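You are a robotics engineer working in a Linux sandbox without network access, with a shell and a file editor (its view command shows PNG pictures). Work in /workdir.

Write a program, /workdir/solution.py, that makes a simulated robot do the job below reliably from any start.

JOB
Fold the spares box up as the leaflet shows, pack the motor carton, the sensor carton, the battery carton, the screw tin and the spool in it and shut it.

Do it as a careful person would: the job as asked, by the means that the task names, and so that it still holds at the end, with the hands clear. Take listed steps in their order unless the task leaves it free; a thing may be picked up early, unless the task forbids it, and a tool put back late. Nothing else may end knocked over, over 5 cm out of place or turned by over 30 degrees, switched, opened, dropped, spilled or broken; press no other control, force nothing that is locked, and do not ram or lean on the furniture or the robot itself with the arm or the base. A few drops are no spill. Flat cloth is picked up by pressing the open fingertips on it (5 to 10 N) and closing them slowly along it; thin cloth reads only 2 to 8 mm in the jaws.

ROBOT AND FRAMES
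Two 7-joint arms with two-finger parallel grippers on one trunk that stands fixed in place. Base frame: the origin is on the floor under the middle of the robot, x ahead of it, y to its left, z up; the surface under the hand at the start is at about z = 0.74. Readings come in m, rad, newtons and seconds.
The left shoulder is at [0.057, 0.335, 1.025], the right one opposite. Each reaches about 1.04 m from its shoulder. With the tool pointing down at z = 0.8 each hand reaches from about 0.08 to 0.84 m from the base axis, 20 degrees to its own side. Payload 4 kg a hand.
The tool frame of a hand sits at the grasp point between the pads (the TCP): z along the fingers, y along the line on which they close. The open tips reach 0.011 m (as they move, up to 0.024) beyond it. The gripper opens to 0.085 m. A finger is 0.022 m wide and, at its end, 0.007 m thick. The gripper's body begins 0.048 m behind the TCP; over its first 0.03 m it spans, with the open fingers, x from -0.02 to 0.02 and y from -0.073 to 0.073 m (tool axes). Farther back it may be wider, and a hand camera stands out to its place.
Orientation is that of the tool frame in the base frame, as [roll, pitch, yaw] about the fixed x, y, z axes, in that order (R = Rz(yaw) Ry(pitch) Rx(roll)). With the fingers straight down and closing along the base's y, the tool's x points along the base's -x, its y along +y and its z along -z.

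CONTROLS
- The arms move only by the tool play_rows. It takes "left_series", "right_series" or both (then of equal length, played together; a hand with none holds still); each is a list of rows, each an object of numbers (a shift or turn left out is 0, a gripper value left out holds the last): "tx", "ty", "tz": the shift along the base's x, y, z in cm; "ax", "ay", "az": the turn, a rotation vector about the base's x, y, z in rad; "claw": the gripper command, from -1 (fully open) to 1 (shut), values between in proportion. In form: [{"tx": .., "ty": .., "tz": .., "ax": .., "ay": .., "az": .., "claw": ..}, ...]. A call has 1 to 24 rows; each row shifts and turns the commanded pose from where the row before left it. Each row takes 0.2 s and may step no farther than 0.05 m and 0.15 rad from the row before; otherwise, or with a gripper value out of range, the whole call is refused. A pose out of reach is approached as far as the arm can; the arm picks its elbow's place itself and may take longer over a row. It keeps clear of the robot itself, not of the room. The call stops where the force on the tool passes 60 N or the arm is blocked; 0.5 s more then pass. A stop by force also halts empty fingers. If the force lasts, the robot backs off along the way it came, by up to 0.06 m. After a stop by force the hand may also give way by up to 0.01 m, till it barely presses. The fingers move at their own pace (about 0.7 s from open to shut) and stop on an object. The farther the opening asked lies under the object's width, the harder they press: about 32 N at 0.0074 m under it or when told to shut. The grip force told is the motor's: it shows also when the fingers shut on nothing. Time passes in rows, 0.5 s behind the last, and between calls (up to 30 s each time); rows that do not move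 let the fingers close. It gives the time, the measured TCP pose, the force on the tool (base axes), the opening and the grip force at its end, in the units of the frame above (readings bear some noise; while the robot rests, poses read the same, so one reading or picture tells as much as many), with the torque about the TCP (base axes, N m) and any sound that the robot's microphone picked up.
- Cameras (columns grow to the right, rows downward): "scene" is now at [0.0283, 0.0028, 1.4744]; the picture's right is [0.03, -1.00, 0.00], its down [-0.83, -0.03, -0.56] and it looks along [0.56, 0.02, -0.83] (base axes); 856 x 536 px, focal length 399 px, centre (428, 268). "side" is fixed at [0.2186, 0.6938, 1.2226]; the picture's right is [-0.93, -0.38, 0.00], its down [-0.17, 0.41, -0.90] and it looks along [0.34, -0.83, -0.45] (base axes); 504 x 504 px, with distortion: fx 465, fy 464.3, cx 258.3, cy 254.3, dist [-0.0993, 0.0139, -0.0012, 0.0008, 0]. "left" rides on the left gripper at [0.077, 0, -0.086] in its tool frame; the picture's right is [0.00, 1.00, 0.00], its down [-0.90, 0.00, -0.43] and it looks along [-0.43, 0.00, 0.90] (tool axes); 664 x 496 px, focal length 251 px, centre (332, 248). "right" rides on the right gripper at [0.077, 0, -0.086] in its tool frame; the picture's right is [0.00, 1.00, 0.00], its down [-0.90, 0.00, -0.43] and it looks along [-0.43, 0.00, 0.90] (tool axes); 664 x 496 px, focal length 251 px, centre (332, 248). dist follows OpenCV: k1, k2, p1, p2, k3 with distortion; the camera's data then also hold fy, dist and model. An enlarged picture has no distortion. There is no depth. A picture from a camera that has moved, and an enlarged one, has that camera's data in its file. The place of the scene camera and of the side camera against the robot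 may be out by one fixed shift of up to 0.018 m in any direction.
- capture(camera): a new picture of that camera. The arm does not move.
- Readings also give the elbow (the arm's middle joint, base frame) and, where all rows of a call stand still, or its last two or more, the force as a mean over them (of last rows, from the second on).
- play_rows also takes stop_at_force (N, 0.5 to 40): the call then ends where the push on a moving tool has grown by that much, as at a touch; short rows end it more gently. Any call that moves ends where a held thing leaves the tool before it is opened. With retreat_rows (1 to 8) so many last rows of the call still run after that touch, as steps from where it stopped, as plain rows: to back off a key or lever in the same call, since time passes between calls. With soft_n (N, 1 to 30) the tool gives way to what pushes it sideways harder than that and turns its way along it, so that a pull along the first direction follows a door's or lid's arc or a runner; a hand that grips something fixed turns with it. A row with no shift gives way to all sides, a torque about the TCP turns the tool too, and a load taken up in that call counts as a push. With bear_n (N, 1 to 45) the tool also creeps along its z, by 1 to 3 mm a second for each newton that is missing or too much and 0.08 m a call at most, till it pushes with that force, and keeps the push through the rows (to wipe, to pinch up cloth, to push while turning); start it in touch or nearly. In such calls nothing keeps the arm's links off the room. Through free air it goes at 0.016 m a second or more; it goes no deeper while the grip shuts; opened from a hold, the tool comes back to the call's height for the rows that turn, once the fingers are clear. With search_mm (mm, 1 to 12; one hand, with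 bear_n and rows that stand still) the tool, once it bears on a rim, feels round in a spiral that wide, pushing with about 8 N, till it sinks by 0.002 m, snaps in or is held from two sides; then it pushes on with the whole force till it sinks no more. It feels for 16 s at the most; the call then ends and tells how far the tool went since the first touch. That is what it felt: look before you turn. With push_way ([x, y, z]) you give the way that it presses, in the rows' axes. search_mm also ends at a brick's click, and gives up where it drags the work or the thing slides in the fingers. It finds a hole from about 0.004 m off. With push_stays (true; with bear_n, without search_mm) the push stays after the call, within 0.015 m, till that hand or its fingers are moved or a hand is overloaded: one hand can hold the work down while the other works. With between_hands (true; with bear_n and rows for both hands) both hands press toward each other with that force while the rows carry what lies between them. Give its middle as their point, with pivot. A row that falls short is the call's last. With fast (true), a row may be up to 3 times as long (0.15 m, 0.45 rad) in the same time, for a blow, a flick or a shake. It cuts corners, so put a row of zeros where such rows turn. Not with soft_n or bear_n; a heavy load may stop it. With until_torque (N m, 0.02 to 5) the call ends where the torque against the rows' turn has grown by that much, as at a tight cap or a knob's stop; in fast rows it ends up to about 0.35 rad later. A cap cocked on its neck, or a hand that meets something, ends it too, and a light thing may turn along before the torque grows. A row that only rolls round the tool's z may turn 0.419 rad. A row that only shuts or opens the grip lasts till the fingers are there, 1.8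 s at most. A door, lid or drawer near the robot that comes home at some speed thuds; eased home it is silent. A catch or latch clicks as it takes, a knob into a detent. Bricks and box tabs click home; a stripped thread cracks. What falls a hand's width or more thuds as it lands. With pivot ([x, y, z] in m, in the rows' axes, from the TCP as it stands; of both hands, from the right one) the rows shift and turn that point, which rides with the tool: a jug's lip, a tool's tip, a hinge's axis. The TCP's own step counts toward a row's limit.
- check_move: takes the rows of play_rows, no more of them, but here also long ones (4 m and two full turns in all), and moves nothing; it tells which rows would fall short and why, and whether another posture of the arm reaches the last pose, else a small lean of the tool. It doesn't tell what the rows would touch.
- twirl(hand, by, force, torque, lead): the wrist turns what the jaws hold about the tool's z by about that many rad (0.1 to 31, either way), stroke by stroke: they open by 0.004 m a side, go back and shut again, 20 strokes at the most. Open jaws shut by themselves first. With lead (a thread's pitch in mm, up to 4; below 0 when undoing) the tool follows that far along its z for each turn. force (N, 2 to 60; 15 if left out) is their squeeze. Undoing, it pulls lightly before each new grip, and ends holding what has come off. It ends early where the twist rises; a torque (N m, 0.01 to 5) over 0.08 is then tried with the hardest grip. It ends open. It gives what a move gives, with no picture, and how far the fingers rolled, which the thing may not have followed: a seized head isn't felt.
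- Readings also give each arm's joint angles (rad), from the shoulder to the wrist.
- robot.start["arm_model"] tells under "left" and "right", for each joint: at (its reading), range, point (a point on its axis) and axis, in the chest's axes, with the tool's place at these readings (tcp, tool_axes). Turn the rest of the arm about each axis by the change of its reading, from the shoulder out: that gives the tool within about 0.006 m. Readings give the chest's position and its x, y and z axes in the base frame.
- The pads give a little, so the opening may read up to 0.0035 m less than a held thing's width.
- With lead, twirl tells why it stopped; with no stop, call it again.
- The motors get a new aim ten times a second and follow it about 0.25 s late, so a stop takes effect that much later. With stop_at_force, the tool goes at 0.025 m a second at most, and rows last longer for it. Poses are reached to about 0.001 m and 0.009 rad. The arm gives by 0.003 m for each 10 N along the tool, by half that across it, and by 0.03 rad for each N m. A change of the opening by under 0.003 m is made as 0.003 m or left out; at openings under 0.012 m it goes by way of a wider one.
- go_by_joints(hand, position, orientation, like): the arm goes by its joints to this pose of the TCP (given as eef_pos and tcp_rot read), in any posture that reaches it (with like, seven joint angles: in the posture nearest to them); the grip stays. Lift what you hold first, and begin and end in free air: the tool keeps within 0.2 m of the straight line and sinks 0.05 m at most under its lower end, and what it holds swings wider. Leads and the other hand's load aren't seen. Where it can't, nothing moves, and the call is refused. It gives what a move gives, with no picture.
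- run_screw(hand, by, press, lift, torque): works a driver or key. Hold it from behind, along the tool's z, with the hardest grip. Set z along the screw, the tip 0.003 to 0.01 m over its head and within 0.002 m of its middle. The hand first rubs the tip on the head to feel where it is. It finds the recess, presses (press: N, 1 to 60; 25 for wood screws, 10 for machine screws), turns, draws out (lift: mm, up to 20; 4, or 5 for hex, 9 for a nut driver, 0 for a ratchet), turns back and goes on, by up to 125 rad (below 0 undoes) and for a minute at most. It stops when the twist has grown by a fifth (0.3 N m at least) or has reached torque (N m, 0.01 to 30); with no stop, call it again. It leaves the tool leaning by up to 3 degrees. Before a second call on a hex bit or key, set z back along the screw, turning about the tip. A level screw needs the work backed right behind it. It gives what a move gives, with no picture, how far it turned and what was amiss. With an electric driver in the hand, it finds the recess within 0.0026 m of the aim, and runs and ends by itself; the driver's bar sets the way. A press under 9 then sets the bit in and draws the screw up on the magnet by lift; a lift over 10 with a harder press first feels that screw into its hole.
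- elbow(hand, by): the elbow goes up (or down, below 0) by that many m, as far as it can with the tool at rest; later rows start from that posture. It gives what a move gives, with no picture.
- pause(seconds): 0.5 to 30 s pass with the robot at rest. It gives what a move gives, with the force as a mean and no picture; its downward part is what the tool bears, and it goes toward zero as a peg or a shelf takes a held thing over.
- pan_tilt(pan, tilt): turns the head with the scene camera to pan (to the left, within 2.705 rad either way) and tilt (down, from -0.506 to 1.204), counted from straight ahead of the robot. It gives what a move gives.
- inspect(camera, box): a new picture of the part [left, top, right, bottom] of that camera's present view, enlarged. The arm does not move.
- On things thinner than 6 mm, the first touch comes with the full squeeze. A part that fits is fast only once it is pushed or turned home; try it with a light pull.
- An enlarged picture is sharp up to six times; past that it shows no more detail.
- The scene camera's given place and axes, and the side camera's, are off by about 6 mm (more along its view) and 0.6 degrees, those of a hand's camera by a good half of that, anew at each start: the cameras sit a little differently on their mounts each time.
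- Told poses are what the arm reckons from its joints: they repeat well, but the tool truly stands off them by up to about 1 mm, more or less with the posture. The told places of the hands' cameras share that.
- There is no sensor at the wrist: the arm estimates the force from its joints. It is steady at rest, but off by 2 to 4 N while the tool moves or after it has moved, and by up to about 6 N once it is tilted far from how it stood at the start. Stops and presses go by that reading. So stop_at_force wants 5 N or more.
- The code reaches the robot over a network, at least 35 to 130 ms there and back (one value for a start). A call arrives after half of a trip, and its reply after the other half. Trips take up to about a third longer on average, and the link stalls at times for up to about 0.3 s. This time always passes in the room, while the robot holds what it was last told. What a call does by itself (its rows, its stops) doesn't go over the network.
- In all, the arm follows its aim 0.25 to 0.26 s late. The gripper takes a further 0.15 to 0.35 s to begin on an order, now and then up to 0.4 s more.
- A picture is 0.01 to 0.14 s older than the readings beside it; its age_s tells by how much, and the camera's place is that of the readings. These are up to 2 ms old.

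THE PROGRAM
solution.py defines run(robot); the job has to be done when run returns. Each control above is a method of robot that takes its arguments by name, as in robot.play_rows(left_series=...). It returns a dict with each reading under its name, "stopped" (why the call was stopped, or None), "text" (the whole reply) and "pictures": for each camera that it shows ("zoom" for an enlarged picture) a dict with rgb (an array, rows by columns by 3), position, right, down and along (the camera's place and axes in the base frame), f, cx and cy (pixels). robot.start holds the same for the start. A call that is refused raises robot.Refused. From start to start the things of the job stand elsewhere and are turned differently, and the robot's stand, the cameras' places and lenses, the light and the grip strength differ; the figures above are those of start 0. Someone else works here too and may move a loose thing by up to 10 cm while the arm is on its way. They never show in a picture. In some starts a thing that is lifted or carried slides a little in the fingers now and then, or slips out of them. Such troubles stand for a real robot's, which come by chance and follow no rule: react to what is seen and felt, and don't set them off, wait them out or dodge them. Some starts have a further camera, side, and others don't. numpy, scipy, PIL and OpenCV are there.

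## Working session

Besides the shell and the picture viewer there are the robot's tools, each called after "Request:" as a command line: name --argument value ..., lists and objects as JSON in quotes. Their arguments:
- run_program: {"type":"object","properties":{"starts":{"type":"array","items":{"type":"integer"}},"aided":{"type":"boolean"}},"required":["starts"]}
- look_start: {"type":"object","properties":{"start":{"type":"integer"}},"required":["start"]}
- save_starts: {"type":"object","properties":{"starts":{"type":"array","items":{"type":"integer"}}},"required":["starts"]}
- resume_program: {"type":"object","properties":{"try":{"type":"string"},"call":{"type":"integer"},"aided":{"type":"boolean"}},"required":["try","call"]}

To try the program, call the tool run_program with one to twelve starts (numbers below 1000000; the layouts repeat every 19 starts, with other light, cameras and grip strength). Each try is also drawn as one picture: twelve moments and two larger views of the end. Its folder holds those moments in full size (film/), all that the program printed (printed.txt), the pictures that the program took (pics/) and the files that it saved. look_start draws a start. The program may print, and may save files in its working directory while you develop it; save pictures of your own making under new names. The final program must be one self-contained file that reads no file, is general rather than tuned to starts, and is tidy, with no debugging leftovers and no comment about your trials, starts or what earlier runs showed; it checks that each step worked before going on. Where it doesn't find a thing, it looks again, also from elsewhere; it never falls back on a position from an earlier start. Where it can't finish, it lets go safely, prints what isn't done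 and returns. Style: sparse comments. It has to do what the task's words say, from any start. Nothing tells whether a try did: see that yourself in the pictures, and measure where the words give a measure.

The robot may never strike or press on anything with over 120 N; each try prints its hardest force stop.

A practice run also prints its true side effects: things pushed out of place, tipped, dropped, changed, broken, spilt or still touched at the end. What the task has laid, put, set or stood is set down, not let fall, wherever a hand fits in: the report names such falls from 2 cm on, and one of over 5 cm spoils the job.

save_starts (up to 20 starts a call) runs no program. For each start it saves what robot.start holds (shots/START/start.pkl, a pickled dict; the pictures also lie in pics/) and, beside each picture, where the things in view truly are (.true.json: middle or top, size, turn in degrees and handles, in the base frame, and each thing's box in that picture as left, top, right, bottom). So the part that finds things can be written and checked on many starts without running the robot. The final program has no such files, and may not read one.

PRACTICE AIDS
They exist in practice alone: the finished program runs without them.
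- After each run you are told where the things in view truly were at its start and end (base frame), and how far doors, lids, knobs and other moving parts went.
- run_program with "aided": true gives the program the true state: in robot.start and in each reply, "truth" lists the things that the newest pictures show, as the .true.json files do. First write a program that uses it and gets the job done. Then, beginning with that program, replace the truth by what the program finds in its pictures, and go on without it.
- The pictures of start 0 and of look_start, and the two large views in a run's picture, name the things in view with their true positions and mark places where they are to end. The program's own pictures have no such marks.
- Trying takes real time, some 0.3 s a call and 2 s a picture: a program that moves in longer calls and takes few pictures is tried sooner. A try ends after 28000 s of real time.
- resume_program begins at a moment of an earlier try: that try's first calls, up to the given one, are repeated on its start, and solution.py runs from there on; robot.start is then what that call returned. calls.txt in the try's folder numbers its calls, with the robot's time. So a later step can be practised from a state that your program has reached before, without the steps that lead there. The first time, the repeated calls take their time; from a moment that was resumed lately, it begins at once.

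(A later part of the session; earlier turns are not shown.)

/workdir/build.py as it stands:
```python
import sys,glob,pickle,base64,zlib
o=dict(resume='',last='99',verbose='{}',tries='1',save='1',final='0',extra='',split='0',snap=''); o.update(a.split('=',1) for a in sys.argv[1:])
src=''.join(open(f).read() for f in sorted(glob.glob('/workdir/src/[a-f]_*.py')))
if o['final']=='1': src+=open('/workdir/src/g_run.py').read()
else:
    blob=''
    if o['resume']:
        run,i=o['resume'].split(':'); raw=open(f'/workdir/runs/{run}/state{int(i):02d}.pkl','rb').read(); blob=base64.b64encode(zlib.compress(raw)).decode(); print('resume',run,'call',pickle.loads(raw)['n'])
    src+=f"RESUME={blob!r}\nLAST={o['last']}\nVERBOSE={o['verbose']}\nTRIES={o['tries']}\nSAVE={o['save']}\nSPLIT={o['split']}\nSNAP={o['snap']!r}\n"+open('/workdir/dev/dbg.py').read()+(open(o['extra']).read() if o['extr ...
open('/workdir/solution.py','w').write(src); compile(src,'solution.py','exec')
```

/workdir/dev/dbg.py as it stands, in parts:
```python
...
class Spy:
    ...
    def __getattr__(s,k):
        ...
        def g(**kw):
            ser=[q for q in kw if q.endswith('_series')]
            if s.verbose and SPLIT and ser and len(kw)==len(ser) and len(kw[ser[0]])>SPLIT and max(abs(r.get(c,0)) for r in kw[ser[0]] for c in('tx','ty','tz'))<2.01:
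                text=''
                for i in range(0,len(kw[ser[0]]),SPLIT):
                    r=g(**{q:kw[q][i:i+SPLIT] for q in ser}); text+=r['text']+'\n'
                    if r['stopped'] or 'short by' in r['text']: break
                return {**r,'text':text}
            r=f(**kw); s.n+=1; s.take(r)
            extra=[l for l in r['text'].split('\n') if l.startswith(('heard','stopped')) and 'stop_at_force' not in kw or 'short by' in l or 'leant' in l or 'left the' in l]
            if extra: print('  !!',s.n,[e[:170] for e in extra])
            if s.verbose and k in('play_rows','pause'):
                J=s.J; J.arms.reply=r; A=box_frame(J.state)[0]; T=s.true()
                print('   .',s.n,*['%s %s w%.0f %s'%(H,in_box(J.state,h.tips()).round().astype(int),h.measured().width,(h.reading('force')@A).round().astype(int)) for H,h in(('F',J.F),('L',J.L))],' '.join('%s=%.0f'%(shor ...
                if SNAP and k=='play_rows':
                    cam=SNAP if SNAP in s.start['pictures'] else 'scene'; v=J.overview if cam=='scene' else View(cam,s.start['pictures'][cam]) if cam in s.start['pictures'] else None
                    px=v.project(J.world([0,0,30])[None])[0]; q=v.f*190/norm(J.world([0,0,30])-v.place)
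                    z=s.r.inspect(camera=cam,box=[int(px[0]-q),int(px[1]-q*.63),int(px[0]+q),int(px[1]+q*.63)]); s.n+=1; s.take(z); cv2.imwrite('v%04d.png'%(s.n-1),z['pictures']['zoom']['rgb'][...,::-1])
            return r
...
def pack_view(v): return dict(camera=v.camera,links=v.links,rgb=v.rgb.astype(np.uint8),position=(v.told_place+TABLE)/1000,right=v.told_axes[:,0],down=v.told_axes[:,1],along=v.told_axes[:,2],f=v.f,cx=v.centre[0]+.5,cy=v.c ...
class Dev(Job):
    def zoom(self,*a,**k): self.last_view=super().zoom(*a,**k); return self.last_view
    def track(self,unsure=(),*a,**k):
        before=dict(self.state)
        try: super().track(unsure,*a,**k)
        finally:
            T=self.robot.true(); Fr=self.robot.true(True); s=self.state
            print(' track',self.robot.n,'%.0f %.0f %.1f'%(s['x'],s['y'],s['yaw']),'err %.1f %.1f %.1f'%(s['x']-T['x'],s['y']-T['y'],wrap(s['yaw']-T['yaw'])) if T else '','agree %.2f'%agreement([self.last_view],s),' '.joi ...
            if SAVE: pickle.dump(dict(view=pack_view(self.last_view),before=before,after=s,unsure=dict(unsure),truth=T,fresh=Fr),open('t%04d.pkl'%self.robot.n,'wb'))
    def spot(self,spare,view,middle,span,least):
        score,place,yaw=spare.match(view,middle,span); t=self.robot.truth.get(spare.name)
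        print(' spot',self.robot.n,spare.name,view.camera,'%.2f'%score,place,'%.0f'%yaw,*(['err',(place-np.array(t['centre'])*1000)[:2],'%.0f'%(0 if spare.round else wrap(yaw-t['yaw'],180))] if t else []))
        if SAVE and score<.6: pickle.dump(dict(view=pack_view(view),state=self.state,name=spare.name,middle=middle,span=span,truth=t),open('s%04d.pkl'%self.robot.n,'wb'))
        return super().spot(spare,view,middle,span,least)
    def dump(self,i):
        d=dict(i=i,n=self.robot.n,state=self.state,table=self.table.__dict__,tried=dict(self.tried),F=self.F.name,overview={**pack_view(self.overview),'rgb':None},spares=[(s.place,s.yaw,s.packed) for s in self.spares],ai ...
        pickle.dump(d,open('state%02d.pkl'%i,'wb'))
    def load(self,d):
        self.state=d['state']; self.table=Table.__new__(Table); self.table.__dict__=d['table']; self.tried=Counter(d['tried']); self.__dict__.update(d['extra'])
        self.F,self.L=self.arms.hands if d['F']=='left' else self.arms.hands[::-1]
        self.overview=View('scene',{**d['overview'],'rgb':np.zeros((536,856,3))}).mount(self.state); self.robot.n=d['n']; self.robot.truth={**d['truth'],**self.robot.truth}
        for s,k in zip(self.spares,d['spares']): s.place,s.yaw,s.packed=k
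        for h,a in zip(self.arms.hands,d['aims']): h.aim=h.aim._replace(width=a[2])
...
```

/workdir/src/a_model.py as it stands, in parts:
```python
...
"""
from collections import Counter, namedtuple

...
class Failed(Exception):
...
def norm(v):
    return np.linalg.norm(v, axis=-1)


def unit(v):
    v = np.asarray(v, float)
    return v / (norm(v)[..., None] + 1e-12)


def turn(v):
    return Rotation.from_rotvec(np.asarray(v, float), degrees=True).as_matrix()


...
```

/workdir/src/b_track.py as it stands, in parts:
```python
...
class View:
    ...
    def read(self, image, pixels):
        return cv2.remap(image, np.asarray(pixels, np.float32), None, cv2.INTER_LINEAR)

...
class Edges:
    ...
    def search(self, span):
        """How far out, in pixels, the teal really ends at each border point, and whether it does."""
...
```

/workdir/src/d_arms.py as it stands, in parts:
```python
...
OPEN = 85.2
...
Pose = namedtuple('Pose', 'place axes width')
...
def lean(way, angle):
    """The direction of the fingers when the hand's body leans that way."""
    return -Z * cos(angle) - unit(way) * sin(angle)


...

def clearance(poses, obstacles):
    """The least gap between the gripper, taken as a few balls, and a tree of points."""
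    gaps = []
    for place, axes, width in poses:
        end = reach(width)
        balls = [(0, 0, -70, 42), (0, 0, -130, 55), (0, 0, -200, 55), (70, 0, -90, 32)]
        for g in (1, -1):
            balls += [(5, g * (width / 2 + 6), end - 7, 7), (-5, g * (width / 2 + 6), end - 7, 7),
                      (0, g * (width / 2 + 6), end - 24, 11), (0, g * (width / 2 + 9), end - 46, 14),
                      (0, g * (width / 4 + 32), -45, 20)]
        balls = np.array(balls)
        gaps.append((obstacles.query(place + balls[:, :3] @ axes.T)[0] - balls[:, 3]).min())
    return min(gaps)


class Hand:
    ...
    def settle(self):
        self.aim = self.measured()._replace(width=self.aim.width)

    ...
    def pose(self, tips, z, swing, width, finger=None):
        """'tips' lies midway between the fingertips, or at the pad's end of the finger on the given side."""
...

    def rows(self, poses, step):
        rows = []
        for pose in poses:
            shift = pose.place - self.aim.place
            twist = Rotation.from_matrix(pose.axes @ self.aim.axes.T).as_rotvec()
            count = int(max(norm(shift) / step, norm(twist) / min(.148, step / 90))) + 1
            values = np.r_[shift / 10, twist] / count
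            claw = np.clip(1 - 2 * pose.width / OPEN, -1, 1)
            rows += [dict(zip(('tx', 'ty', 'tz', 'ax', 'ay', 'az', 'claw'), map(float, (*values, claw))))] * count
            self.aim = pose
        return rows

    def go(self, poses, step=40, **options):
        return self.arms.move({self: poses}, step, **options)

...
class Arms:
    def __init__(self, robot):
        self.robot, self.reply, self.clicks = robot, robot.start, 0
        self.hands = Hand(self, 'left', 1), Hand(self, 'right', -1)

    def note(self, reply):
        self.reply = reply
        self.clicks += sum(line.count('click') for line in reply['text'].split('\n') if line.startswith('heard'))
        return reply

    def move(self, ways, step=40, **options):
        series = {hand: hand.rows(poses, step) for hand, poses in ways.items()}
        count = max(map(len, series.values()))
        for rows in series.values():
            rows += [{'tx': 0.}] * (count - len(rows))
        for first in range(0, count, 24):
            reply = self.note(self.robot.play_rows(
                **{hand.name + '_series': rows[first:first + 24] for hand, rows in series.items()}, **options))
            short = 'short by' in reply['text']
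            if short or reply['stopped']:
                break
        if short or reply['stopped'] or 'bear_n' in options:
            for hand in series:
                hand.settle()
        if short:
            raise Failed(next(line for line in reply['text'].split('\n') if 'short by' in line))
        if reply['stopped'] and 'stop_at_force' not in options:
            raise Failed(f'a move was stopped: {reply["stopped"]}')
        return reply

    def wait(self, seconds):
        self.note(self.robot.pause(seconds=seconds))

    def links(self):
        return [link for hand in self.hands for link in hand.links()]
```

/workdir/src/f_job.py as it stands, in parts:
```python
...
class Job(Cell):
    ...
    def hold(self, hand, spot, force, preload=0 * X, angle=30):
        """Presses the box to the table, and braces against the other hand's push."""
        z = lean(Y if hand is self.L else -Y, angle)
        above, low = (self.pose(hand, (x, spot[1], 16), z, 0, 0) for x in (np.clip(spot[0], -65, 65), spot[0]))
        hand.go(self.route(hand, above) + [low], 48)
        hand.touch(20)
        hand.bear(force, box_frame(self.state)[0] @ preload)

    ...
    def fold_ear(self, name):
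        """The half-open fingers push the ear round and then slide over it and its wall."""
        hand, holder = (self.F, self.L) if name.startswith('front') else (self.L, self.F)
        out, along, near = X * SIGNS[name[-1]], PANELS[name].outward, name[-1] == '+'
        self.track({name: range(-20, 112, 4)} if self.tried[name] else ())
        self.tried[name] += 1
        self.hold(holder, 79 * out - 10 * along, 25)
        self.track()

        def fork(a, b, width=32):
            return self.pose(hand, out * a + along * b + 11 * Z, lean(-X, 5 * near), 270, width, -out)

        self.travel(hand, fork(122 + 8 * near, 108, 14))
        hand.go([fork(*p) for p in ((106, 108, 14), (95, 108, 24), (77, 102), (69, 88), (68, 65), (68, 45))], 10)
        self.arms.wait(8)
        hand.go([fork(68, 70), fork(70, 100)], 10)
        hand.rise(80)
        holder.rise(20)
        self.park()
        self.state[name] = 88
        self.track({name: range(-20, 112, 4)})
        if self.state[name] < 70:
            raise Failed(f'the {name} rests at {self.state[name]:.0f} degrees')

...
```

Request:
resume_program --try "042_start6" --call 99 --aided true

```text
start 6: the program ran to its end; ended at 357 s after 65 calls; force stops 0; side effects: none; picture: runs/044_start6/film.png
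truly, at the start (base frame, m): spares box middle [0.462, 0.166, 0.741], turned 155.0 degrees; motor carton middle [0.696, 0.207, 0.75], turned -146.0 degrees; spares box inside top [0.461, 0.165, 0.743], turned 155.0 degrees; sensor carton middle [0.651, 0.087, 0.749], turned 83.0 degrees; battery carton middle [0.651, 0.005, 0.748], turned 98.0 degrees; screw tin middle [0.709, 0.028, 0.748], turned -99.0 degrees; spool middle [0.639, -0.131, 0.749], turned 13.0 degrees; spares box inner wall middle [0.528, 0.307, 0.741], turned to -0.0 degrees (shut 90.0, open 0.0); spares box wall top middle [0.517, 0.282, 0.741], turned to -0.0 degrees (shut 90.0, open 0.0); spares box front wall middle [0.505, 0.258, 0.741], turned to -0.0 degrees (shut 90.0, open 0.0); spares box right front ear middle [0.401, 0.308, 0.741], turned to -0.0 degrees (shut 90.0, open 0.0); spares box left front ear middle [0.61, 0.21, 0.741], turned to -0.0 degrees (shut 90.0, open 0.0); alcohol bottle middle [0.453, -0.258, 0.786], turned -90.0 degrees; flux bottle middle [0.392, -0.258, 0.772], turned -90.0 degrees; glue remover bottle middle [0.515, -0.258, 0.777], turned -90.0 degrees; lens fluid bottle middle [0.335, -0.258, 0.781], turned -90.0 degrees
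truly, at the end (base frame, m): spares box middle [0.442, 0.195, 0.742], turned 174.0 degrees; motor carton middle [0.696, 0.207, 0.75], turned -146.0 degrees; spares box inside top [0.442, 0.193, 0.743], turned 174.0 degrees; sensor carton middle [0.651, 0.087, 0.749], turned 83.0 degrees; battery carton middle [0.651, 0.005, 0.748], turned 98.0 degrees; screw tin middle [0.709, 0.028, 0.748], turned -99.0 degrees; spool middle [0.639, -0.131, 0.749], turned 13.0 degrees; cleaning caddy middle [0.42, -0.45, 0.754], turned -90.0 degrees; spares box right front ear middle [0.386, 0.279, 0.768], turned to 81.6 degrees (shut 90.0, open 0.0); spares box inner wall middle [0.459, 0.349, 0.742], turned to -0.0 degrees (shut 90.0, open 0.0); alcohol bottle middle [0.453, -0.258, 0.786], turned -90.0 degrees; spares box wall top middle [0.456, 0.323, 0.742], turned to 0.0 degrees (shut 90.0, open 0.0); flux bottle middle [0.392, -0.258, 0.772], turned -90.0 degrees; lens fluid bottle middle [0.335, -0.258, 0.781], turned -90.0 degrees; spares box front wall middle [0.453, 0.295, 0.742], turned to 0.0 degrees (shut 90.0, open 0.0); glue remover bottle middle [0.515, -0.258, 0.777], turned -90.0 degrees
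truly, parts that move: spares box inner wall turns from 90 (shut) to 0 (open) degrees: -0 at the start, -0 to -0 on the way, -0 at the end; spares box wall top turns from 90 (shut) to 0 (open) degrees: -0 at the start, -0 to -0 on the way, 0 at the end; spares box front wall turns from 90 (shut) to 0 (open) degrees: -0 at the start, -0 to 3.2 on the way, 0 at the end; spares box right front ear turns from 90 (shut) to 0 (open) degrees: -0 at the start, -8.7 to 151.5 on the way, 81.6 at the end; spares box left front ear turns from 90 (shut) to 0 (open) degrees: -0 at the start, -0.7 to 149.5 on the way, 86.7 at the end; spares box back wall turns from 90 (shut) to 0 (open) degrees: -0 at the start, -1.3 to -0 on the way, -0 at the end; spares box right side turns from 90 (shut) to 0 (open) degrees: 85.3 at the start, 84 to 92 on the way, 86 at the end; spares box left back ear turns from 90 (shut) to 0 (open) degrees: -0.7 at the start, -0.7 to 163.2 on the way, 96.3 at the end
  0 -2] L [-79  10   4] w0 [ 3  3 25] fe-=89 si-=82 box -1 -1
   . 115 F [ -86 -100   91] w32 [-1  0 -2] L [-76  13   8] w0 [0 0 1] fe-=89 si-=82 box -1 0
   . 116 F [  47 -245  230] w32 [ 0  0 -2] L [ 44 595 230] w0 [3 1 1] fe-=89 si-=82 box -1 0
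 track 117 447 174 179.9 err 0.2 0.3 -0.1 agree 0.65 fe-=89(~89)
STEP 5 fold an ear call 117
 track 118 447 174 179.9 err 0.2 0.4 -0.1 agree 0.65 
   . 119 F [  48 -245  230] w32 [ 0  0 -1] L [80 10 16] w0 [-2  1  2] fe+=-9 si+=85 box 1 0
   . 120 F [  48 -245  230] w32 [ 0  0 -1] L [78 11  6] w0 [ 1 -1  5] fe+=-9 si+=85 box 1 -1
   . 121 F [  48 -245  230] w32 [ 0  0 -1] L [78  9  4] w0 [ 4  7 26] fe+=-9 si+=84 box 0 -2
 track 122 447 176 180.0 err 0.2 0.5 -0.0 agree 0.63 
   . 123 F [ 138 -108   12] w14 [ 0  1 -1] L [78 11  4] w0 [ 4  7 26] fe+=-9 si+=84 box 0 -1
   . 124 F [ 114 -107   12] w14 [ 2  1 -1] L [78 11  4] w0 [ 3  7 26] fe+=18 si+=85 box 0 -1
   . 125 F [  92 -101   13] w32 [2 0 6] L [78 10  5] w0 [ 2  6 27] fe+=62 si+=86 box 0 -1
   . 126 F [ 84 -80  13] w32 [ 1 -2 -1] L [78 10  4] w0 [ 1  5 24] fe+=106 si+=86 box 0 -1
   . 127 F [ 84 -54  13] w32 [ 1 -1  0] L [78 10  4] w0 [ 1  5 24] fe+=144 si+=84 box 0 -1
   . 128 F [ 84 -44  12] w32 [ 0 -1  0] L [78 10  4] w0 [ 1  5 24] fe+=151 si+=84 box 0 -1
   . 129 F [ 84 -45  12] w32 [ 0 -1  0] L [78 10  4] w0 [ 1  4 24] fe+=152 si+=84 box 0 -1
   . 130 F [ 84 -69  13] w32 [ 1  2 -1] L [78 10  4] w0 [ 1  4 24] fe+=127 si+=84 box 0 -1
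   . 131 F [ 86 -91  13] w32 [ 1  1 -1] L [78 10  4] w0 [ 1  4 24] fe+=90 si+=84 box 0 -1
   . 132 F [ 86 -99  13] w32 [ 1  1 -1] L [78 10  4] w0 [ 1  4 24] fe+=90 si+=84 box 0 -1
   . 133 F [ 86 -99  93] w32 [ 0  0 -1] L [78 10  4] w0 [ 1  6 26] fe+=90 si+=84 box 0 -1
   . 134 F [ 86 -99  92] w32 [ 0  1 -1] L [79 12  9] w0 [-2 -2  2] fe+=90 si+=84 box 2 -1
   . 135 F [  48 -244  230] w32 [-1  1  0] L [ 47 597 231] w0 [3 1 1] fe+=90 si+=84 box 2 -1
 track 136 446 177 179.9 err 1.0 -0.1 -0.1 agree 0.66 fe+=90(90)
STEP 6 fold an ear call 136
 track 137 446 177 179.9 err 1.0 -0.1 -0.1 agree 0.65 
 track 142 453 179 178.4 err 0.5 0.5 0.4 agree 0.61 
 track 151 451 190 172.0 err -0.2 0.3 -0.0 agree 0.65 be-=96(~96)
STEP 7 fold an ear call 151
 track 152 451 190 172.0 err -0.3 0.3 -0.0 agree 0.64 
 track 156 443 194 173.7 err 0.7 0.2 -0.3 agree 0.59 
 track 164 443 195 173.6 err 0.6 0.3 -0.4 agree 0.72 be+=88(~87)
END 8 call 164 x=442 y=195 ya=174 in=-0 to=0 fr=0 fe+=82 fe-=87 si+=86 be+=87 ba=-0 wi+=0 li=0 be-=96 wi-=0 fl=0 si-=84
```

```bash
cd /workdir && head -22 runs/044_start6/printed.txt
```

```text
STEP 4 fold an ear call 99
 track 100 446 173 179.7 err 0.5 0.4 -0.3 agree 0.64 
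   . 101 F [ 90 -37 102] w85 [-1  0  0] L [-76  11  11] w0 [0 0 1] fe-=-1 si-=84 box 1 0
   . 102 F [ 90 -37 102] w85 [-1  0  0] L [-77  11   6] w0 [ 1 -1  4] fe-=-1 si-=84 box 1 0
   . 103 F [ 91 -36 103] w85 [-1  0  0] L [-78  10   4] w0 [ 6  6 26] fe-=-1 si-=84 box 0 -1
 track 104 446 174 179.8 err 0.4 0.5 -0.2 agree 0.63 
   . 105 F [-129 -108   11] w14 [1 1 0] L [-78  11   4] w0 [ 5  5 26] fe-=-1 si-=84 box 0 0
   . 106 F [-107 -108   12] w24 [ 0 -1 -1] L [-78  11   5] w0 [ 5  5 25] fe-=30 si-=86 box 0 -1
   . 107 F [-89 -95  12] w32 [ 0 -1  0] L [-78  11   5] w0 [ 5  4 26] fe-=72 si-=86 box 0 -1
   . 108 F [-84 -73  12] w32 [ 0 -1 -2] L [-78  11   5] w0 [ 4  4 25] fe-=119 si-=85 box 0 -1
   . 109 F [-84 -44  11] w32 [ 1  0 -1] L [-78  11   5] w0 [ 4  4 25] fe-=149 si-=82 box 0 -1
   . 110 F [-84 -44  12] w32 [ 0 -1 -1] L [-79  10   4] w0 [ 4  3 25] fe-=150 si-=82 box -1 -1
   . 111 F [-84 -70  11] w32 [-1  2 -2] L [-79  10   4] w0 [ 4  3 25] fe-=124 si-=82 box -1 -1
   . 112 F [-85 -92  12] w32 [ 0  0 -2] L [-79  10   4] w0 [ 4  3 25] fe-=89 si-=82 box -1 -1
   . 113 F [-86 -99  11] w32 [ 0  0 -2] L [-79  10   4] w0 [ 3  3 25] fe-=89 si-=82 box -1 -1
   . 114 F [ -86 -100   92] w32 [-1  0 -2] L [-79  10   4] w0 [ 3  3 25] fe-=89 si-=82 box -1 -1
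   . 115 F [ -86 -100   91] w32 [-1  0 -2] L [-76  13   8] w0 [0 0 1] fe-=89 si-=82 box -1 0
   . 116 F [  47 -245  230] w32 [ 0  0 -2] L [ 44 595 230] w0 [3 1 1] fe-=89 si-=82 box -1 0
 track 117 447 174 179.9 err 0.2 0.3 -0.1 agree 0.65 fe-=89(~89)
STEP 5 fold an ear call 117
 track 118 447 174 179.9 err 0.2 0.4 -0.1 agree 0.65 
   . 119 F [  48 -245  230] w32 [ 0  0 -1] L [80 10 16] w0 [-2  1  2] fe+=-9 si+=85 box 1 0
```

```bash
cd /workdir && python3 - <<'E'
s=open('src/f_job.py').read()
s=s.replace("self.hold(holder, 79 * out - 10 * along, 25)","self.hold(holder, 79 * out - 16 * along, 20, angle=12)")
s=s.replace("            return self.pose(hand, out * a + along * b + 11 * Z, lean(-X, 5 * near), 270, width, -out)","            z = unit(lean(-X, 5 * near) - along * np.interp(b, (65, 102), (.45, 0)))\n            return self.pose(hand, out * a + along * b + 12 * Z, z, 270, width, -out)")
open('src/f_job.py','w').write(s)
E
python3 build.py resume=042_start6:4 last=9 verbose="{6:['back ear-','side-'],8:['front','top','inner'],9:['front','top','inner']}" split=4
```

```text
resume 042_start6 call 99
```

Request:
resume_program --try "042_start6" --call 99 --aided true

```text
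start 6: the program ran to its end; ended at 427 s after 109 calls; force stops 0; side effects: kit box is still touched; kit box front is still touched; kit box inner is still touched; picture: runs/045_start6/film.png
truly, at the start (base frame, m): spares box middle [0.462, 0.166, 0.741], turned 155.0 degrees; motor carton middle [0.696, 0.207, 0.75], turned -146.0 degrees; spares box inside top [0.461, 0.165, 0.743], turned 155.0 degrees; sensor carton middle [0.651, 0.087, 0.749], turned 83.0 degrees; battery carton middle [0.651, 0.005, 0.748], turned 98.0 degrees; screw tin middle [0.709, 0.028, 0.748], turned -99.0 degrees; spool middle [0.639, -0.131, 0.749], turned 13.0 degrees; spares box inner wall middle [0.528, 0.307, 0.741], turned to -0.0 degrees (shut 90.0, open 0.0); spares box wall top middle [0.517, 0.282, 0.741], turned to -0.0 degrees (shut 90.0, open 0.0); spares box front wall middle [0.505, 0.258, 0.741], turned to -0.0 degrees (shut 90.0, open 0.0); spares box right front ear middle [0.401, 0.308, 0.741], turned to -0.0 degrees (shut 90.0, open 0.0); spares box left front ear middle [0.61, 0.21, 0.741], turned to -0.0 degrees (shut 90.0, open 0.0); alcohol bottle middle [0.453, -0.258, 0.786], turned -90.0 degrees; flux bottle middle [0.392, -0.258, 0.772], turned -90.0 degrees; glue remover bottle middle [0.515, -0.258, 0.777], turned -90.0 degrees; lens fluid bottle middle [0.335, -0.258, 0.781], turned -90.0 degrees
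truly, at the end (base frame, m): spares box middle [0.452, 0.185, 0.741], turned -180.0 degrees; motor carton middle [0.696, 0.207, 0.75], turned -146.0 degrees; spares box inside top [0.452, 0.183, 0.743], turned -180.0 degrees; sensor carton middle [0.651, 0.087, 0.749], turned 83.0 degrees; battery carton middle [0.651, 0.005, 0.748], turned 98.0 degrees; screw tin middle [0.709, 0.028, 0.748], turned -99.0 degrees; spool middle [0.639, -0.131, 0.749], turned 13.0 degrees; spares box wall top middle [0.451, 0.262, 0.793], turned to 14.3 degrees (shut 90.0, open 0.0); spares box inner wall middle [0.451, 0.243, 0.78], turned to 119.2 degrees (shut 90.0, open 0.0); spares box right front ear middle [0.387, 0.258, 0.767], turned to 89.4 degrees (shut 90.0, open 0.0); spares box front wall middle [0.451, 0.262, 0.766], turned to 88.6 degrees (shut 90.0, open 0.0); spares box back wall middle [0.453, 0.084, 0.742], turned to 0.1 degrees (shut 90.0, open 0.0); spares box right back ear middle [0.386, 0.11, 0.767], turned to 88.3 degrees (shut 90.0, open 0.0); spares box left back ear middle [0.519, 0.111, 0.767], turned to 87.5 degrees (shut 90.0, open 0.0); spares box right side middle [0.359, 0.184, 0.766], turned to 86.2 degrees (shut 90.0, open 0.0); spares box left front ear middle [0.515, 0.259, 0.768], turned to 89.4 degrees (shut 90.0, open 0.0)
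truly, parts that move: spares box inner wall turns from 90 (shut) to 0 (open) degrees: -0 at the start, -0 to 121.2 on the way, 119.2 at the end; spares box wall top turns from 90 (shut) to 0 (open) degrees: -0 at the start, -0.1 to 18.8 on the way, 14.3 at the end; spares box front wall turns from 90 (shut) to 0 (open) degrees: -0 at the start, -0.1 to 92 on the way, 88.6 at the end; spares box right front ear turns from 90 (shut) to 0 (open) degrees: -0 at the start, -8.7 to 147.8 on the way, 89.4 at the end; spares box left front ear turns from 90 (shut) to 0 (open) degrees: -0 at the start, -0.7 to 147.7 on the way, 89.4 at the end; spares box back wall turns from 90 (shut) to 0 (open) degrees: -0 at the start, -0 to 0.1 on the way, 0.1 at the end; spares box right side turns from 90 (shut) to 0 (open) degrees: 85.3 at the start, 82.2 to 86.2 on the way, 86.2 at the end; spares box left back ear turns from 90 (shut) to 0 (open) degrees: -0.7 at the start, -0.7 to 147.9 on the way, 87.5 at the end
 agree 0.62 to=15(-0)
   . 187 F [   0 -159   37] w85 [-1 -2  1] L [ 1 30  4] w0 [ 3  9 36] fr=0 to=-0 in=22 box 2 -0
   . 188 F [   0 -133   37] w85 [ 1 -2  0] L [ 1 30  4] w0 [ 3  8 36] fr=0 to=0 in=22 box 2 -0
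   . 189 F [   0 -108   38] w85 [ 1 -2  1] L [ 1 30  4] w0 [ 3  8 35] fr=7 to=4 in=29 box 2 -0
   . 190 F [ -2 -93  41] w86 [ 0 -9  2] L [ 1 30  4] w0 [ 3  8 35] fr=17 to=7 in=33 box 2 -0
   . 191 F [ -1 -75  51] w85 [ 1 -5  0] L [ 1 30  4] w0 [ 3  8 35] fr=42 to=4 in=25 box 2 -0
   . 192 F [ -1 -54  56] w85 [-1 -4 -1] L [ 1 30  4] w0 [ 3  8 35] fr=69 to=2 in=23 box 2 -0
   . 193 F [ -2 -37  56] w86 [-1 -6 -1] L [ 1 30  4] w0 [ 3  8 35] fr=91 to=1 in=23 box 2 -0
   . 194 F [ -2 -37  56] w86 [-1 -6 -1] L [ 1 30  4] w0 [ 2  8 35] fr=91 to=1 in=23 box 2 -0
   . 195 F [  0 -75  49] w85 [ 0  0 -1] L [ 1 30  4] w0 [ 2  7 35] fr=51 to=1 in=23 box 1 -1
   . 196 F [   0 -100   81] w85 [ 1  0 -2] L [ 1 30  4] w0 [ 2  7 35] fr=51 to=1 in=23 box 1 -1
   . 197 F [   0 -110  134] w85 [ 0  0 -2] L [ 1 29  4] w0 [ 2  6 34] fr=51 to=1 in=23 box 1 -1
   . 198 F [   0 -113  148] w85 [0 0 0] L [ 1 29  4] w0 [ 2  7 34] fr=51 to=1 in=23 box 1 -1
 track 199 453 184 180.0 err 1.2 0.2 -0.0 agree 0.58 fr=56(51) to=15(1)
STEP 9 lock the front wall call 199
   . 200 F [  35 -178   55] w60 [ 1 -1  0] L [ 1 31  4] w0 [ 2  7 34] fr=51 to=1 in=23 box 1 0
   . 201 F [  35 -154   59] w60 [ 1  0 -1] L [ 1 30  4] w0 [ 2  6 34] fr=54 to=1 in=23 box 1 0
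   . 202 F [  35 -129   65] w60 [-1 -2 -2] L [ 1 30  4] w0 [ 2  6 34] fr=70 to=1 in=23 box 1 0
   . 203 F [  35 -105   68] w60 [ 1 -2  0] L [ 1 30  4] w0 [ 2  6 34] fr=84 to=3 in=26 box 1 0
   . 204 F [ 35 -84  63] w61 [ 0 -3  2] L [ 1 30  4] w0 [ 2  6 34] fr=91 to=9 in=37 box 1 -1
   . 205 F [ 35 -68  47] w59 [ 0 -3  6] L [ 1 30  4] w0 [ 2  6 34] fr=92 to=18 in=64 box 1 -1
   . 206 F [ 35 -65  42] w60 [-1 -3  5] L [ 1 30  4] w0 [ 1  6 34] fr=92 to=19 in=75 box 1 -1
   . 207 F [ 35 -56  40] w50 [ 2  3 15] L [ 1 30  5] w0 [ 1  6 35] fr=92 to=16 in=84 box 1 -1
  !! 208 ['stopped in row 3 (left hand): the held thing left the tool; the commanded pose is now the measured one']
   . 208 F [ 36 -63  24] w34 [0 1 2] L [ 1 30  4] w0 [ 1  6 36] fr=89 to=15 in=121 box 1 -1
FAILED 208 lock the front wall a move was stopped: stopped in row 3 (left hand): the held thing left the tool; the commanded pose is now the measured one
END 9 call 208 x=452 y=185 ya=-180 in=121 to=15 fr=89 fe+=90 fe-=90 si+=86 be+=88 ba=0 wi+=0 li=-0 be-=88 wi-=0 fl=0 si-=82
```

```bash
cd /workdir && head -c 5000 runs/045_start6/printed.txt
```

```text
STEP 4 fold an ear call 99
 track 100 446 173 179.7 err 0.5 0.4 -0.3 agree 0.64 
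 track 104 446 174 179.7 err 0.3 0.4 -0.3 agree 0.65 
 track 112 447 175 179.8 err 1.0 0.0 -0.2 agree 0.64 fe-=88(~88)
STEP 5 fold an ear call 112
 track 113 447 175 179.8 err 1.1 0.1 -0.2 agree 0.64 
 track 117 447 176 179.9 err 0.9 0.6 -0.1 agree 0.67 
 track 125 446 176 180.0 err 0.2 0.3 0.0 agree 0.66 fe+=88(88)
STEP 6 fold an ear call 125
 track 126 446 176 180.0 err 0.1 0.4 0.0 agree 0.66 
   . 127 F [  37 -224  219] w0 [ 1 -1  0] L [ 47 597 231] w0 [2 2 1] be-=-1 si-=82 box 0 0
   . 128 F [  23 -197  206] w0 [ 0  0 -1] L [ 47 597 231] w0 [1 1 1] be-=-1 si-=82 box 0 0
   . 129 F [   9 -171  192] w0 [ 0  0 -1] L [ 47 597 231] w0 [0 2 0] be-=-1 si-=82 box 0 0
   . 130 F [  -3 -144  177] w0 [ 1 -1 -1] L [ 47 597 231] w0 [ 2 -1  0] be-=-1 si-=82 box 0 0
   . 131 F [ -17 -117  164] w0 [ 0 -1  0] L [ 47 597 231] w0 [ 2 -2  2] be-=-1 si-=82 box 0 0
   . 132 F [-30 -91 150] w0 [ 1  0 -1] L [ 47 597 231] w0 [ 2 -1  2] be-=-1 si-=82 box 0 0
   . 133 F [-80 -18  16] w0 [ 0  0 -1] L [ 47 597 231] w0 [2 1 1] be-=-1 si-=82 box 0 0
   . 134 F [-80 -18   4] w0 [ 1 -1  1] L [ 47 597 231] w0 [2 2 0] be-=-1 si-=82 box -1 0
   . 135 F [-80 -18   3] w0 [ 6 -3 20] L [ 47 597 231] w0 [2 2 0] be-=-1 si-=82 box -1 0
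 track 136 447 176 179.9 err 0.1 0.3 -0.1 agree 0.66 
   . 137 F [-79 -18   3] w0 [ 6 -3 20] L [ 31 554 220] w14 [3 2 2] be-=-1 si-=82 box 0 0
   . 138 F [-79 -18   3] w0 [ 6 -3 20] L [ 10 495 207] w14 [2 0 0] be-=-1 si-=82 box 0 0
   . 139 F [-79 -18   3] w0 [ 6 -3 20] L [-11 438 192] w14 [2 2 1] be-=-1 si-=82 box 0 0
   . 140 F [-79 -18   3] w0 [ 6 -3 20] L [-31 381 178] w14 [ 2  2 -1] be-=-1 si-=82 box 0 0
   . 141 F [-79 -18   3] w0 [ 5 -3 20] L [-52 322 165] w14 [ 2  2 -1] be-=-1 si-=82 box 0 0
   . 142 F [-79 -18   3] w0 [ 5 -2 20] L [-73 266 151] w14 [0 1 1] be-=-1 si-=82 box 0 0
   . 143 F [-79 -18   3] w0 [ 5 -3 20] L [-129  107   14] w14 [0 0 1] be-=-1 si-=82 box 0 0
   . 144 F [-79 -18   3] w0 [ 5 -3 20] L [-100  104   14] w32 [1 0 2] be-=50 si-=86 box 0 0
   . 145 F [-79 -18   3] w0 [ 5 -3 20] L [-85  80  13] w32 [0 0 1] be-=102 si-=82 box 0 0
   . 146 F [-79 -18   3] w0 [ 5 -3 20] L [-85  50  13] w32 [-1 -1  2] be-=143 si-=82 box -1 0
   . 147 F [-79 -18   3] w0 [ 5 -3 20] L [-85  44  14] w32 [-1  0  3] be-=148 si-=82 box -1 0
   . 148 F [-79 -18   3] w0 [ 5 -2 20] L [-85  44  14] w32 [-1  0  2] be-=148 si-=82 box -1 0
   . 149 F [-79 -17   3] w0 [ 5 -2 20] L [-86  76  13] w32 [2 0 2] be-=109 si-=82 box -1 0
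   . 150 F [-80 -18   3] w0 [ 4 -2 20] L [-87  99  13] w32 [2 2 1] be-=88 si-=82 box -1 0
   . 151 F [-80 -17   3] w0 [ 5 -2 20] L [-87  99  93] w32 [2 1 0] be-=88 si-=82 box -1 0
   . 152 F [-79 -18  12] w0 [ 1  0 -1] L [-87  99  93] w32 [ 3  3 -1] be-=88 si-=82 box -1 0
   . 153 F [  47 -243  230] w0 [0 1 0] L [ 46 596 231] w32 [2 1 0] be-=88 si-=82 box -1 0
 track 154 448 176 180.0 err 0.3 -0.1 -0.0 agree 0.67 be-=88(~88)
STEP 7 fold an ear call 154
 track 155 448 176 180.0 err 0.3 -0.1 -0.0 agree 0.67 
 track 159 448 176 180.0 err 0.2 -0.2 -0.0 agree 0.62 
 track 167 449 176 180.1 err 0.5 -0.1 0.1 agree 0.67 be+=89(~88)
STEP 8 raise the front wall call 167
 track 168 448 176 180.1 err 0.4 -0.1 0.1 agree 0.66 
   . 169 F [  48 -244  229] w0 [0 0 0] L [ 45 547 220] w0 [2 0 0] fr=0 to=-0 in=-0 box 0 -0
   . 170 F [  48 -244  229] w0 [-1  0  0] L [ 39 479 206] w0 [2 2 0] fr=0 to=-0 in=-0 box 0 -0
   . 171 F [  48 -244  229] w0 [0 0 0] L [ 34 413 192] w0 [4 1 0] fr=0 to=-0 in=-0 box 0 -0
   . 172 F [  48 -244  229] w0 [0 0 0] L [ 28 347 177] w0 [1 0 0] fr=0 to=-0 in=-0 box 0 -0
   . 173 F [  48 -244  229] w0 [-1 -1 -1] L [ 22 279 163] w0 [0 2 0] fr=0 to=-0 in=-0 box 0 -0
   . 174 F [  48 -244  229] w0 [ 0  0 -1] L [ 16 213 149] w0 [ 1 -2  1] fr=0 to=-0 in=-0 box 0 -0
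   . 175 F [  48 -244  229] w0 [ 0 -1 -1] L [ 1 31 16] w0 [0 0 1] fr=0 to=-0 in=-0 box 0 -0
   . 176 F [  48 -244  229] w0 [ 0 -1 -1] L [ 0 30  6] w0 [1 0 4] fr=0 to=-0 in=-0 box 0 -0
   . 177 F [  49 -244  230] w0 [ 0 -1 -1] L [-2 25  4] w0 [ 4 11 36] fr=0 to=-0 in=-0 box -3 -6
 track 178 451 182 180.0 err 0.3 0.1 0.0 agree 0.65 
   . 179 F [   0 -142   12] w85 [ 0  1 -1] L [ 0 30  4] w0 [ 4 10 36] fr=0 to=-0 in=-0 box 0 0
   . 180 F [   0 -142    2] w85 [0 1 1] L [ 0 30  4] w0 [ 4  9 36] fr=0 to=-0 in=-0 box 0 -1
   . 181 F [  -1 -134    6] w86 [ -1 -22   0] L [ 0 30  4] w0 [ 4 10 36] fr=-0 to=3 in=3 box 0 -1
   . 182 F [  -1 -125   30] w86 [  0 -18   8] L [ 0 30  4] w0 [ 3 10 36] fr=-0 to=14 in=22 box 0 0
   . 183 F [  -1 -115   40] w86 [  1 -13  11] L [ 0 30  4] w0 [ 3  9 36] fr=-0 to=10 in=45 box 0 0
   . 184 F [  -1 -114   40] w86 [  1 -12  10] L [ 0 30  4] w0 [ 3  9 36] fr=-0 to=9 in=47 box 0 0
   . 185 F [   0 -145   41] w85 [ 0  0 -1] L [ 0 30  4] w0 [ 3 10 36] fr=0 to=-0 in=22 box 0 0
 track 186 453 183 179.9 err 1.6 0.7 -0.1 agree 0.62 to=15(-0)
   . 187 F [   0 -159   37] w85 [-1 -2  1] L [ 1 30  4] w0 [ 3  9 36] fr=0 to=-0 in=22 box 2 -0
   . 
```

```bash
cd /workdir && python3 - <<'E'
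s=open('src/d_arms.py').read()
old=s[s.index("    def rows(self, poses, step):"):s.index("    def go(self, poses")]
new='''    def course(self, poses, step):
        """One pose for each row."""
        course = [self.aim]
        for pose in poses:
            shift, twist = difference(course[-1], pose)
            count = int(max(norm(shift) / step, norm(twist) / min(8.4, step / 1.57))) + 1
            course += [Pose(pose.place - shift * k, turn(-twist * k) @ pose.axes, pose.width)
                       for k in np.arange(count)[::-1] / count]
        return course[1:]

    def rows(self, course):
        rows = []
        for pose in course:
            shift, twist = difference(self.aim, pose)
            values = *shift / 10, *np.radians(twist), np.clip(1 - 2 * pose.width / OPEN, -1, 1)
            rows.append(dict(zip(('tx', 'ty', 'tz', 'ax', 'ay', 'az', 'claw'), map(float, values))))
            self.aim = pose
        return rows

'''
s=s.replace(old,new)
s=s.replace('''def clearance(poses''','''def difference(start, end):
    return end.place - start.place, Rotation.from_matrix(end.axes @ start.axes.T).as_rotvec(degrees=True)


def clearance(poses''')
old=s[s.index("    def move(self, ways"):s.index("    def wait(self")]
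new='''    def move(self, ways, step=40, **options):
        courses = {hand: hand.course(poses, step) for hand, poses in ways.items()}
        count = max(map(len, courses.values()))
        for course in courses.values():
            course += course[-1:] * (count - len(course))
        for first in range(0, count, 24):
            reply = self.note(self.robot.play_rows(**options, **{
                hand.name + '_series': hand.rows(course[first:first + 24]) for hand, course in courses.items()}))
            short = re.search('.*short by.*', reply['text'])
            if short or reply['stopped']:
                break
        if short or reply['stopped'] or 'bear_n' in options:
            for hand in courses:
                hand.settle()
        if short:
            raise Failed(short[0])
        slid = re.search(r'row (\\d+).*left the tool', reply['stopped'] or '')
        if slid and self.load is None:
            done = min(first + int(slid[1]), count - 1)
            return self.move({hand: course[done:] for hand, course in courses.items()}, step * 1.01, **options)
        if reply['stopped'] and (slid or 'stop_at_force' not in options):
            raise Failed(reply['stopped'])
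        return reply

'''
s=s.replace(old,new).replace("self.robot, self.reply, self.clicks = robot, robot.start, 0","self.robot, self.reply, self.clicks, self.load = robot, robot.start, 0, None")
open('src/d_arms.py','w').write(s)
s=open('src/a_model.py').read()
s=s.replace("from collections import","import re\nfrom collections import")
open('src/a_model.py','w').write(s)
s=open('dev/dbg.py').read()
s=s.replace("<2.01:","<2.01 and max(abs(r.get('tz',0))+abs(r.get('ty',0)) for r in kw[ser[0]])>0 and s.J.arms.slow:")
s=s.replace("class Dev(Job):","""_move=Arms.move
def move(self,ways,step=40,**o): self.slow=step<30; return _move(self,ways,step,**o)
Arms.move=move
class Dev(Job):""")
s=s.replace("return {**r,'text':text}","return {**r,'text':text,'stopped':r['stopped'] and re.sub(r'row (\\d+)',lambda m:'row %d'%(int(m[1])+i),r['stopped'])}")
open('dev/dbg.py','w').write(s)
E
python3 build.py resume=045_start6:9 last=13 verbose="{9:['front','top','inner']}" split=4
```

```text
resume 045_start6 call 199
```

Request:
resume_program --try "045_start6" --call 199 --aided true

```text
start 6: the program ran to its end; ended at 553 s after 70 calls; force stops 0; side effects: kit box lid is still touched; picture: runs/046_start6/film.png
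truly, at the start (base frame, m): spares box middle [0.462, 0.166, 0.741], turned 155.0 degrees; motor carton middle [0.696, 0.207, 0.75], turned -146.0 degrees; spares box inside top [0.461, 0.165, 0.743], turned 155.0 degrees; sensor carton middle [0.651, 0.087, 0.749], turned 83.0 degrees; battery carton middle [0.651, 0.005, 0.748], turned 98.0 degrees; screw tin middle [0.709, 0.028, 0.748], turned -99.0 degrees; spool middle [0.639, -0.131, 0.749], turned 13.0 degrees; spares box inner wall middle [0.528, 0.307, 0.741], turned to -0.0 degrees (shut 90.0, open 0.0); spares box wall top middle [0.517, 0.282, 0.741], turned to -0.0 degrees (shut 90.0, open 0.0); spares box front wall middle [0.505, 0.258, 0.741], turned to -0.0 degrees (shut 90.0, open 0.0); spares box right front ear middle [0.401, 0.308, 0.741], turned to -0.0 degrees (shut 90.0, open 0.0); spares box left front ear middle [0.61, 0.21, 0.741], turned to -0.0 degrees (shut 90.0, open 0.0); alcohol bottle middle [0.453, -0.258, 0.786], turned -90.0 degrees; flux bottle middle [0.392, -0.258, 0.772], turned -90.0 degrees; glue remover bottle middle [0.515, -0.258, 0.777], turned -90.0 degrees; lens fluid bottle middle [0.335, -0.258, 0.781], turned -90.0 degrees
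truly, at the end (base frame, m): spares box middle [0.457, 0.18, 0.742], turned -179.0 degrees; motor carton middle [0.696, 0.207, 0.75], turned -146.0 degrees; spares box inside top [0.457, 0.179, 0.743], turned -179.0 degrees; sensor carton middle [0.651, 0.087, 0.749], turned 83.0 degrees; battery carton middle [0.651, 0.005, 0.748], turned 98.0 degrees; screw tin middle [0.709, 0.028, 0.748], turned -99.0 degrees; spool middle [0.639, -0.131, 0.749], turned 13.0 degrees; spares box back wall middle [0.458, 0.08, 0.741], turned to -0.1 degrees (shut 90.0, open 0.0); spares box right lid wing middle [0.355, -0.02, 0.748], turned to 20.8 degrees (shut 90.0, open 0.0); spares box lid middle [0.459, -0.016, 0.741], turned to 0.1 degrees (shut 90.0, open 0.0); spares box left back ear middle [0.523, 0.107, 0.766], turned to 87.4 degrees (shut 90.0, open 0.0); spares box right back ear middle [0.393, 0.105, 0.766], turned to 88.1 degrees (shut 90.0, open 0.0); spares box lid flap middle [0.46, -0.098, 0.758], turned to 57.0 degrees (shut 90.0, open 0.0); spares box left lid wing middle [0.565, -0.018, 0.742], turned to 0.2 degrees (shut 90.0, open 0.0); spares box left side middle [0.549, 0.182, 0.766], turned to 89.0 degrees (shut 90.0, open 0.0); spares box right side middle [0.365, 0.179, 0.766], turned to 89.0 degrees (shut 90.0, open 0.0)
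truly, parts that move: spares box inner wall turns from 90 (shut) to 0 (open) degrees: -0 at the start, -0 to 127.5 on the way, 93.5 at the end; spares box wall top turns from 90 (shut) to 0 (open) degrees: -0 at the start, -0.1 to 87.2 on the way, 85.6 at the end; spares box front wall turns from 90 (shut) to 0 (open) degrees: -0 at the start, -0.1 to 92 on the way, 89.4 at the end; spares box right front ear turns from 90 (shut) to 0 (open) degrees: -0 at the start, -8.7 to 147.8 on the way, 89.6 at the end; spares box left front ear turns from 90 (shut) to 0 (open) degrees: -0 at the start, -0.7 to 147.7 on the way, 89.6 at the end; spares box back wall turns from 90 (shut) to 0 (open) degrees: -0 at the start, -0.1 to 0.1 on the way, -0.1 at the end; spares box right side turns from 90 (shut) to 0 (open) degrees: 85.3 at the start, 82.2 to 89.1 on the way, 89 at the end; spares box left back ear turns from 90 (shut) to 0 (open) degrees: -0.7 at the start, -0.7 to 147.9 on the way, 87.4 at the end
 F [ 33 -75  16] w10 [-1 -3  0] L [-58 -72  53] w0 [0 1 8] fr=90 to=66 in=114 box -1 -3
   . 224 F [ 33 -76  16] w10 [-3 -7  0] L [-59 -74  53] w0 [ 8 15 35] fr=90 to=67 in=113 box -1 -3
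   . 225 F [ 34 -70  16] w23 [-2 -5 -2] L [-59 -79  53] w0 [ 4  3 34] fr=90 to=70 in=109 box -5 -1
   . 226 F [ 34 -70  16] w23 [-3 -4 -1] L [-59 -79  53] w0 [ 3  2 32] fr=90 to=70 in=109 box -6 0
   . 227 F [ 34 -75  16] w10 [-3 -3 -1] L [-60 -75  52] w0 [ 6 11 34] fr=90 to=72 in=108 box -5 -3
   . 228 F [ 34 -75  16] w10 [-3 -4 -1] L [-60 -75  52] w0 [ 5 11 34] fr=90 to=73 in=108 box -5 -3
   . 229 F [ 34 -76  16] w10 [-1 -3  1] L [-59 -73  53] w0 [-2  1  8] fr=90 to=72 in=108 box -3 -3
   . 230 F [ 34 -76  16] w10 [-1 -3  1] L [-59 -73  53] w0 [-2  1  8] fr=90 to=72 in=108 box -2 -3
   . 231 F [ 34 -77  16] w10 [-3 -6  2] L [-59 -74  52] w0 [ 6 11 34] fr=90 to=74 in=107 box -2 -4
  !! 232 ['heard: click, click']
   . 232 F [ 35 -70  16] w23 [-2 -5  1] L [-60 -78  51] w0 [ 4  8 34] fr=89 to=85 in=94 box -6 -1
   . 233 F [ 35 -69  16] w23 [-3 -3 -1] L [-60 -78  51] w0 [ 4  6 32] fr=89 to=86 in=93 box -8 -1
   . 234 F [ 34 -74  17] w11 [-1 -1  2] L [-61 -75  50] w0 [ 5  9 29] fr=90 to=87 in=93 box -7 -3
   . 235 F [ 34 -74  17] w11 [-1 -2  2] L [-61 -75  50] w0 [ 4  9 30] fr=90 to=87 in=93 box -7 -3
   . 236 F [ 34 -73  16] w10 [-1  1  3] L [-56 -72  72] w0 [ 0 -1 -1] fr=90 to=87 in=93 box -3 0
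   . 237 F [ 35 -74  16] w30 [-1  2  0] L [-56 -72  71] w0 [-1 -2  0] fr=89 to=86 in=94 box -2 -1
   . 238 F [ 34 -73  87] w30 [ 0 -1 -1] L [-56 -72  71] w0 [-2 -1  2] fr=89 to=86 in=94 box -2 -1
   . 239 F [  54 -236  230] w30 [0 1 0] L [ 17 384 191] w0 [ 3  0 -2] fr=89 to=86 in=94 box -2 -1
   . 240 F [  54 -236  230] w30 [0 1 0] L [ 53 604 230] w0 [1 2 1] fr=89 to=86 in=94 box -2 -1
 track 241 456 185 179.8 err 1.2 -0.2 -0.2 agree 0.50 fr=90(89)
STEP 10 fold the flap call 241
 track 242 456 185 179.7 err 1.2 -0.2 -0.3 agree 0.51 
 track 246 458 182 179.6 err 1.7 0.5 -0.4 agree 0.54 
 track 252 460 182 179.2 err 2.6 0.2 -0.8 agree 0.45 fl=24(25)
 track 257 458 182 179.6 err 1.1 -0.0 -0.4 agree 0.43 fl=57(57)
STEP 11 fold a wing call 257
 track 258 460 182 179.2 err 2.6 -0.3 -0.8 agree 0.44 
 track 262 459 181 179.4 err 2.3 0.5 -0.6 agree 0.45 
 track 269 459 181 179.4 err 2.3 1.5 -1.6 agree 0.25 wi+=20(21)
FAILED 269 fold a wing the box is not where it was
END 11 call 269 x=457 y=180 ya=-179 in=94 to=86 fr=89 fe+=90 fe-=90 si+=89 be+=88 ba=-0 wi+=21 li=0 be-=87 wi-=0 fl=57 si-=89
```

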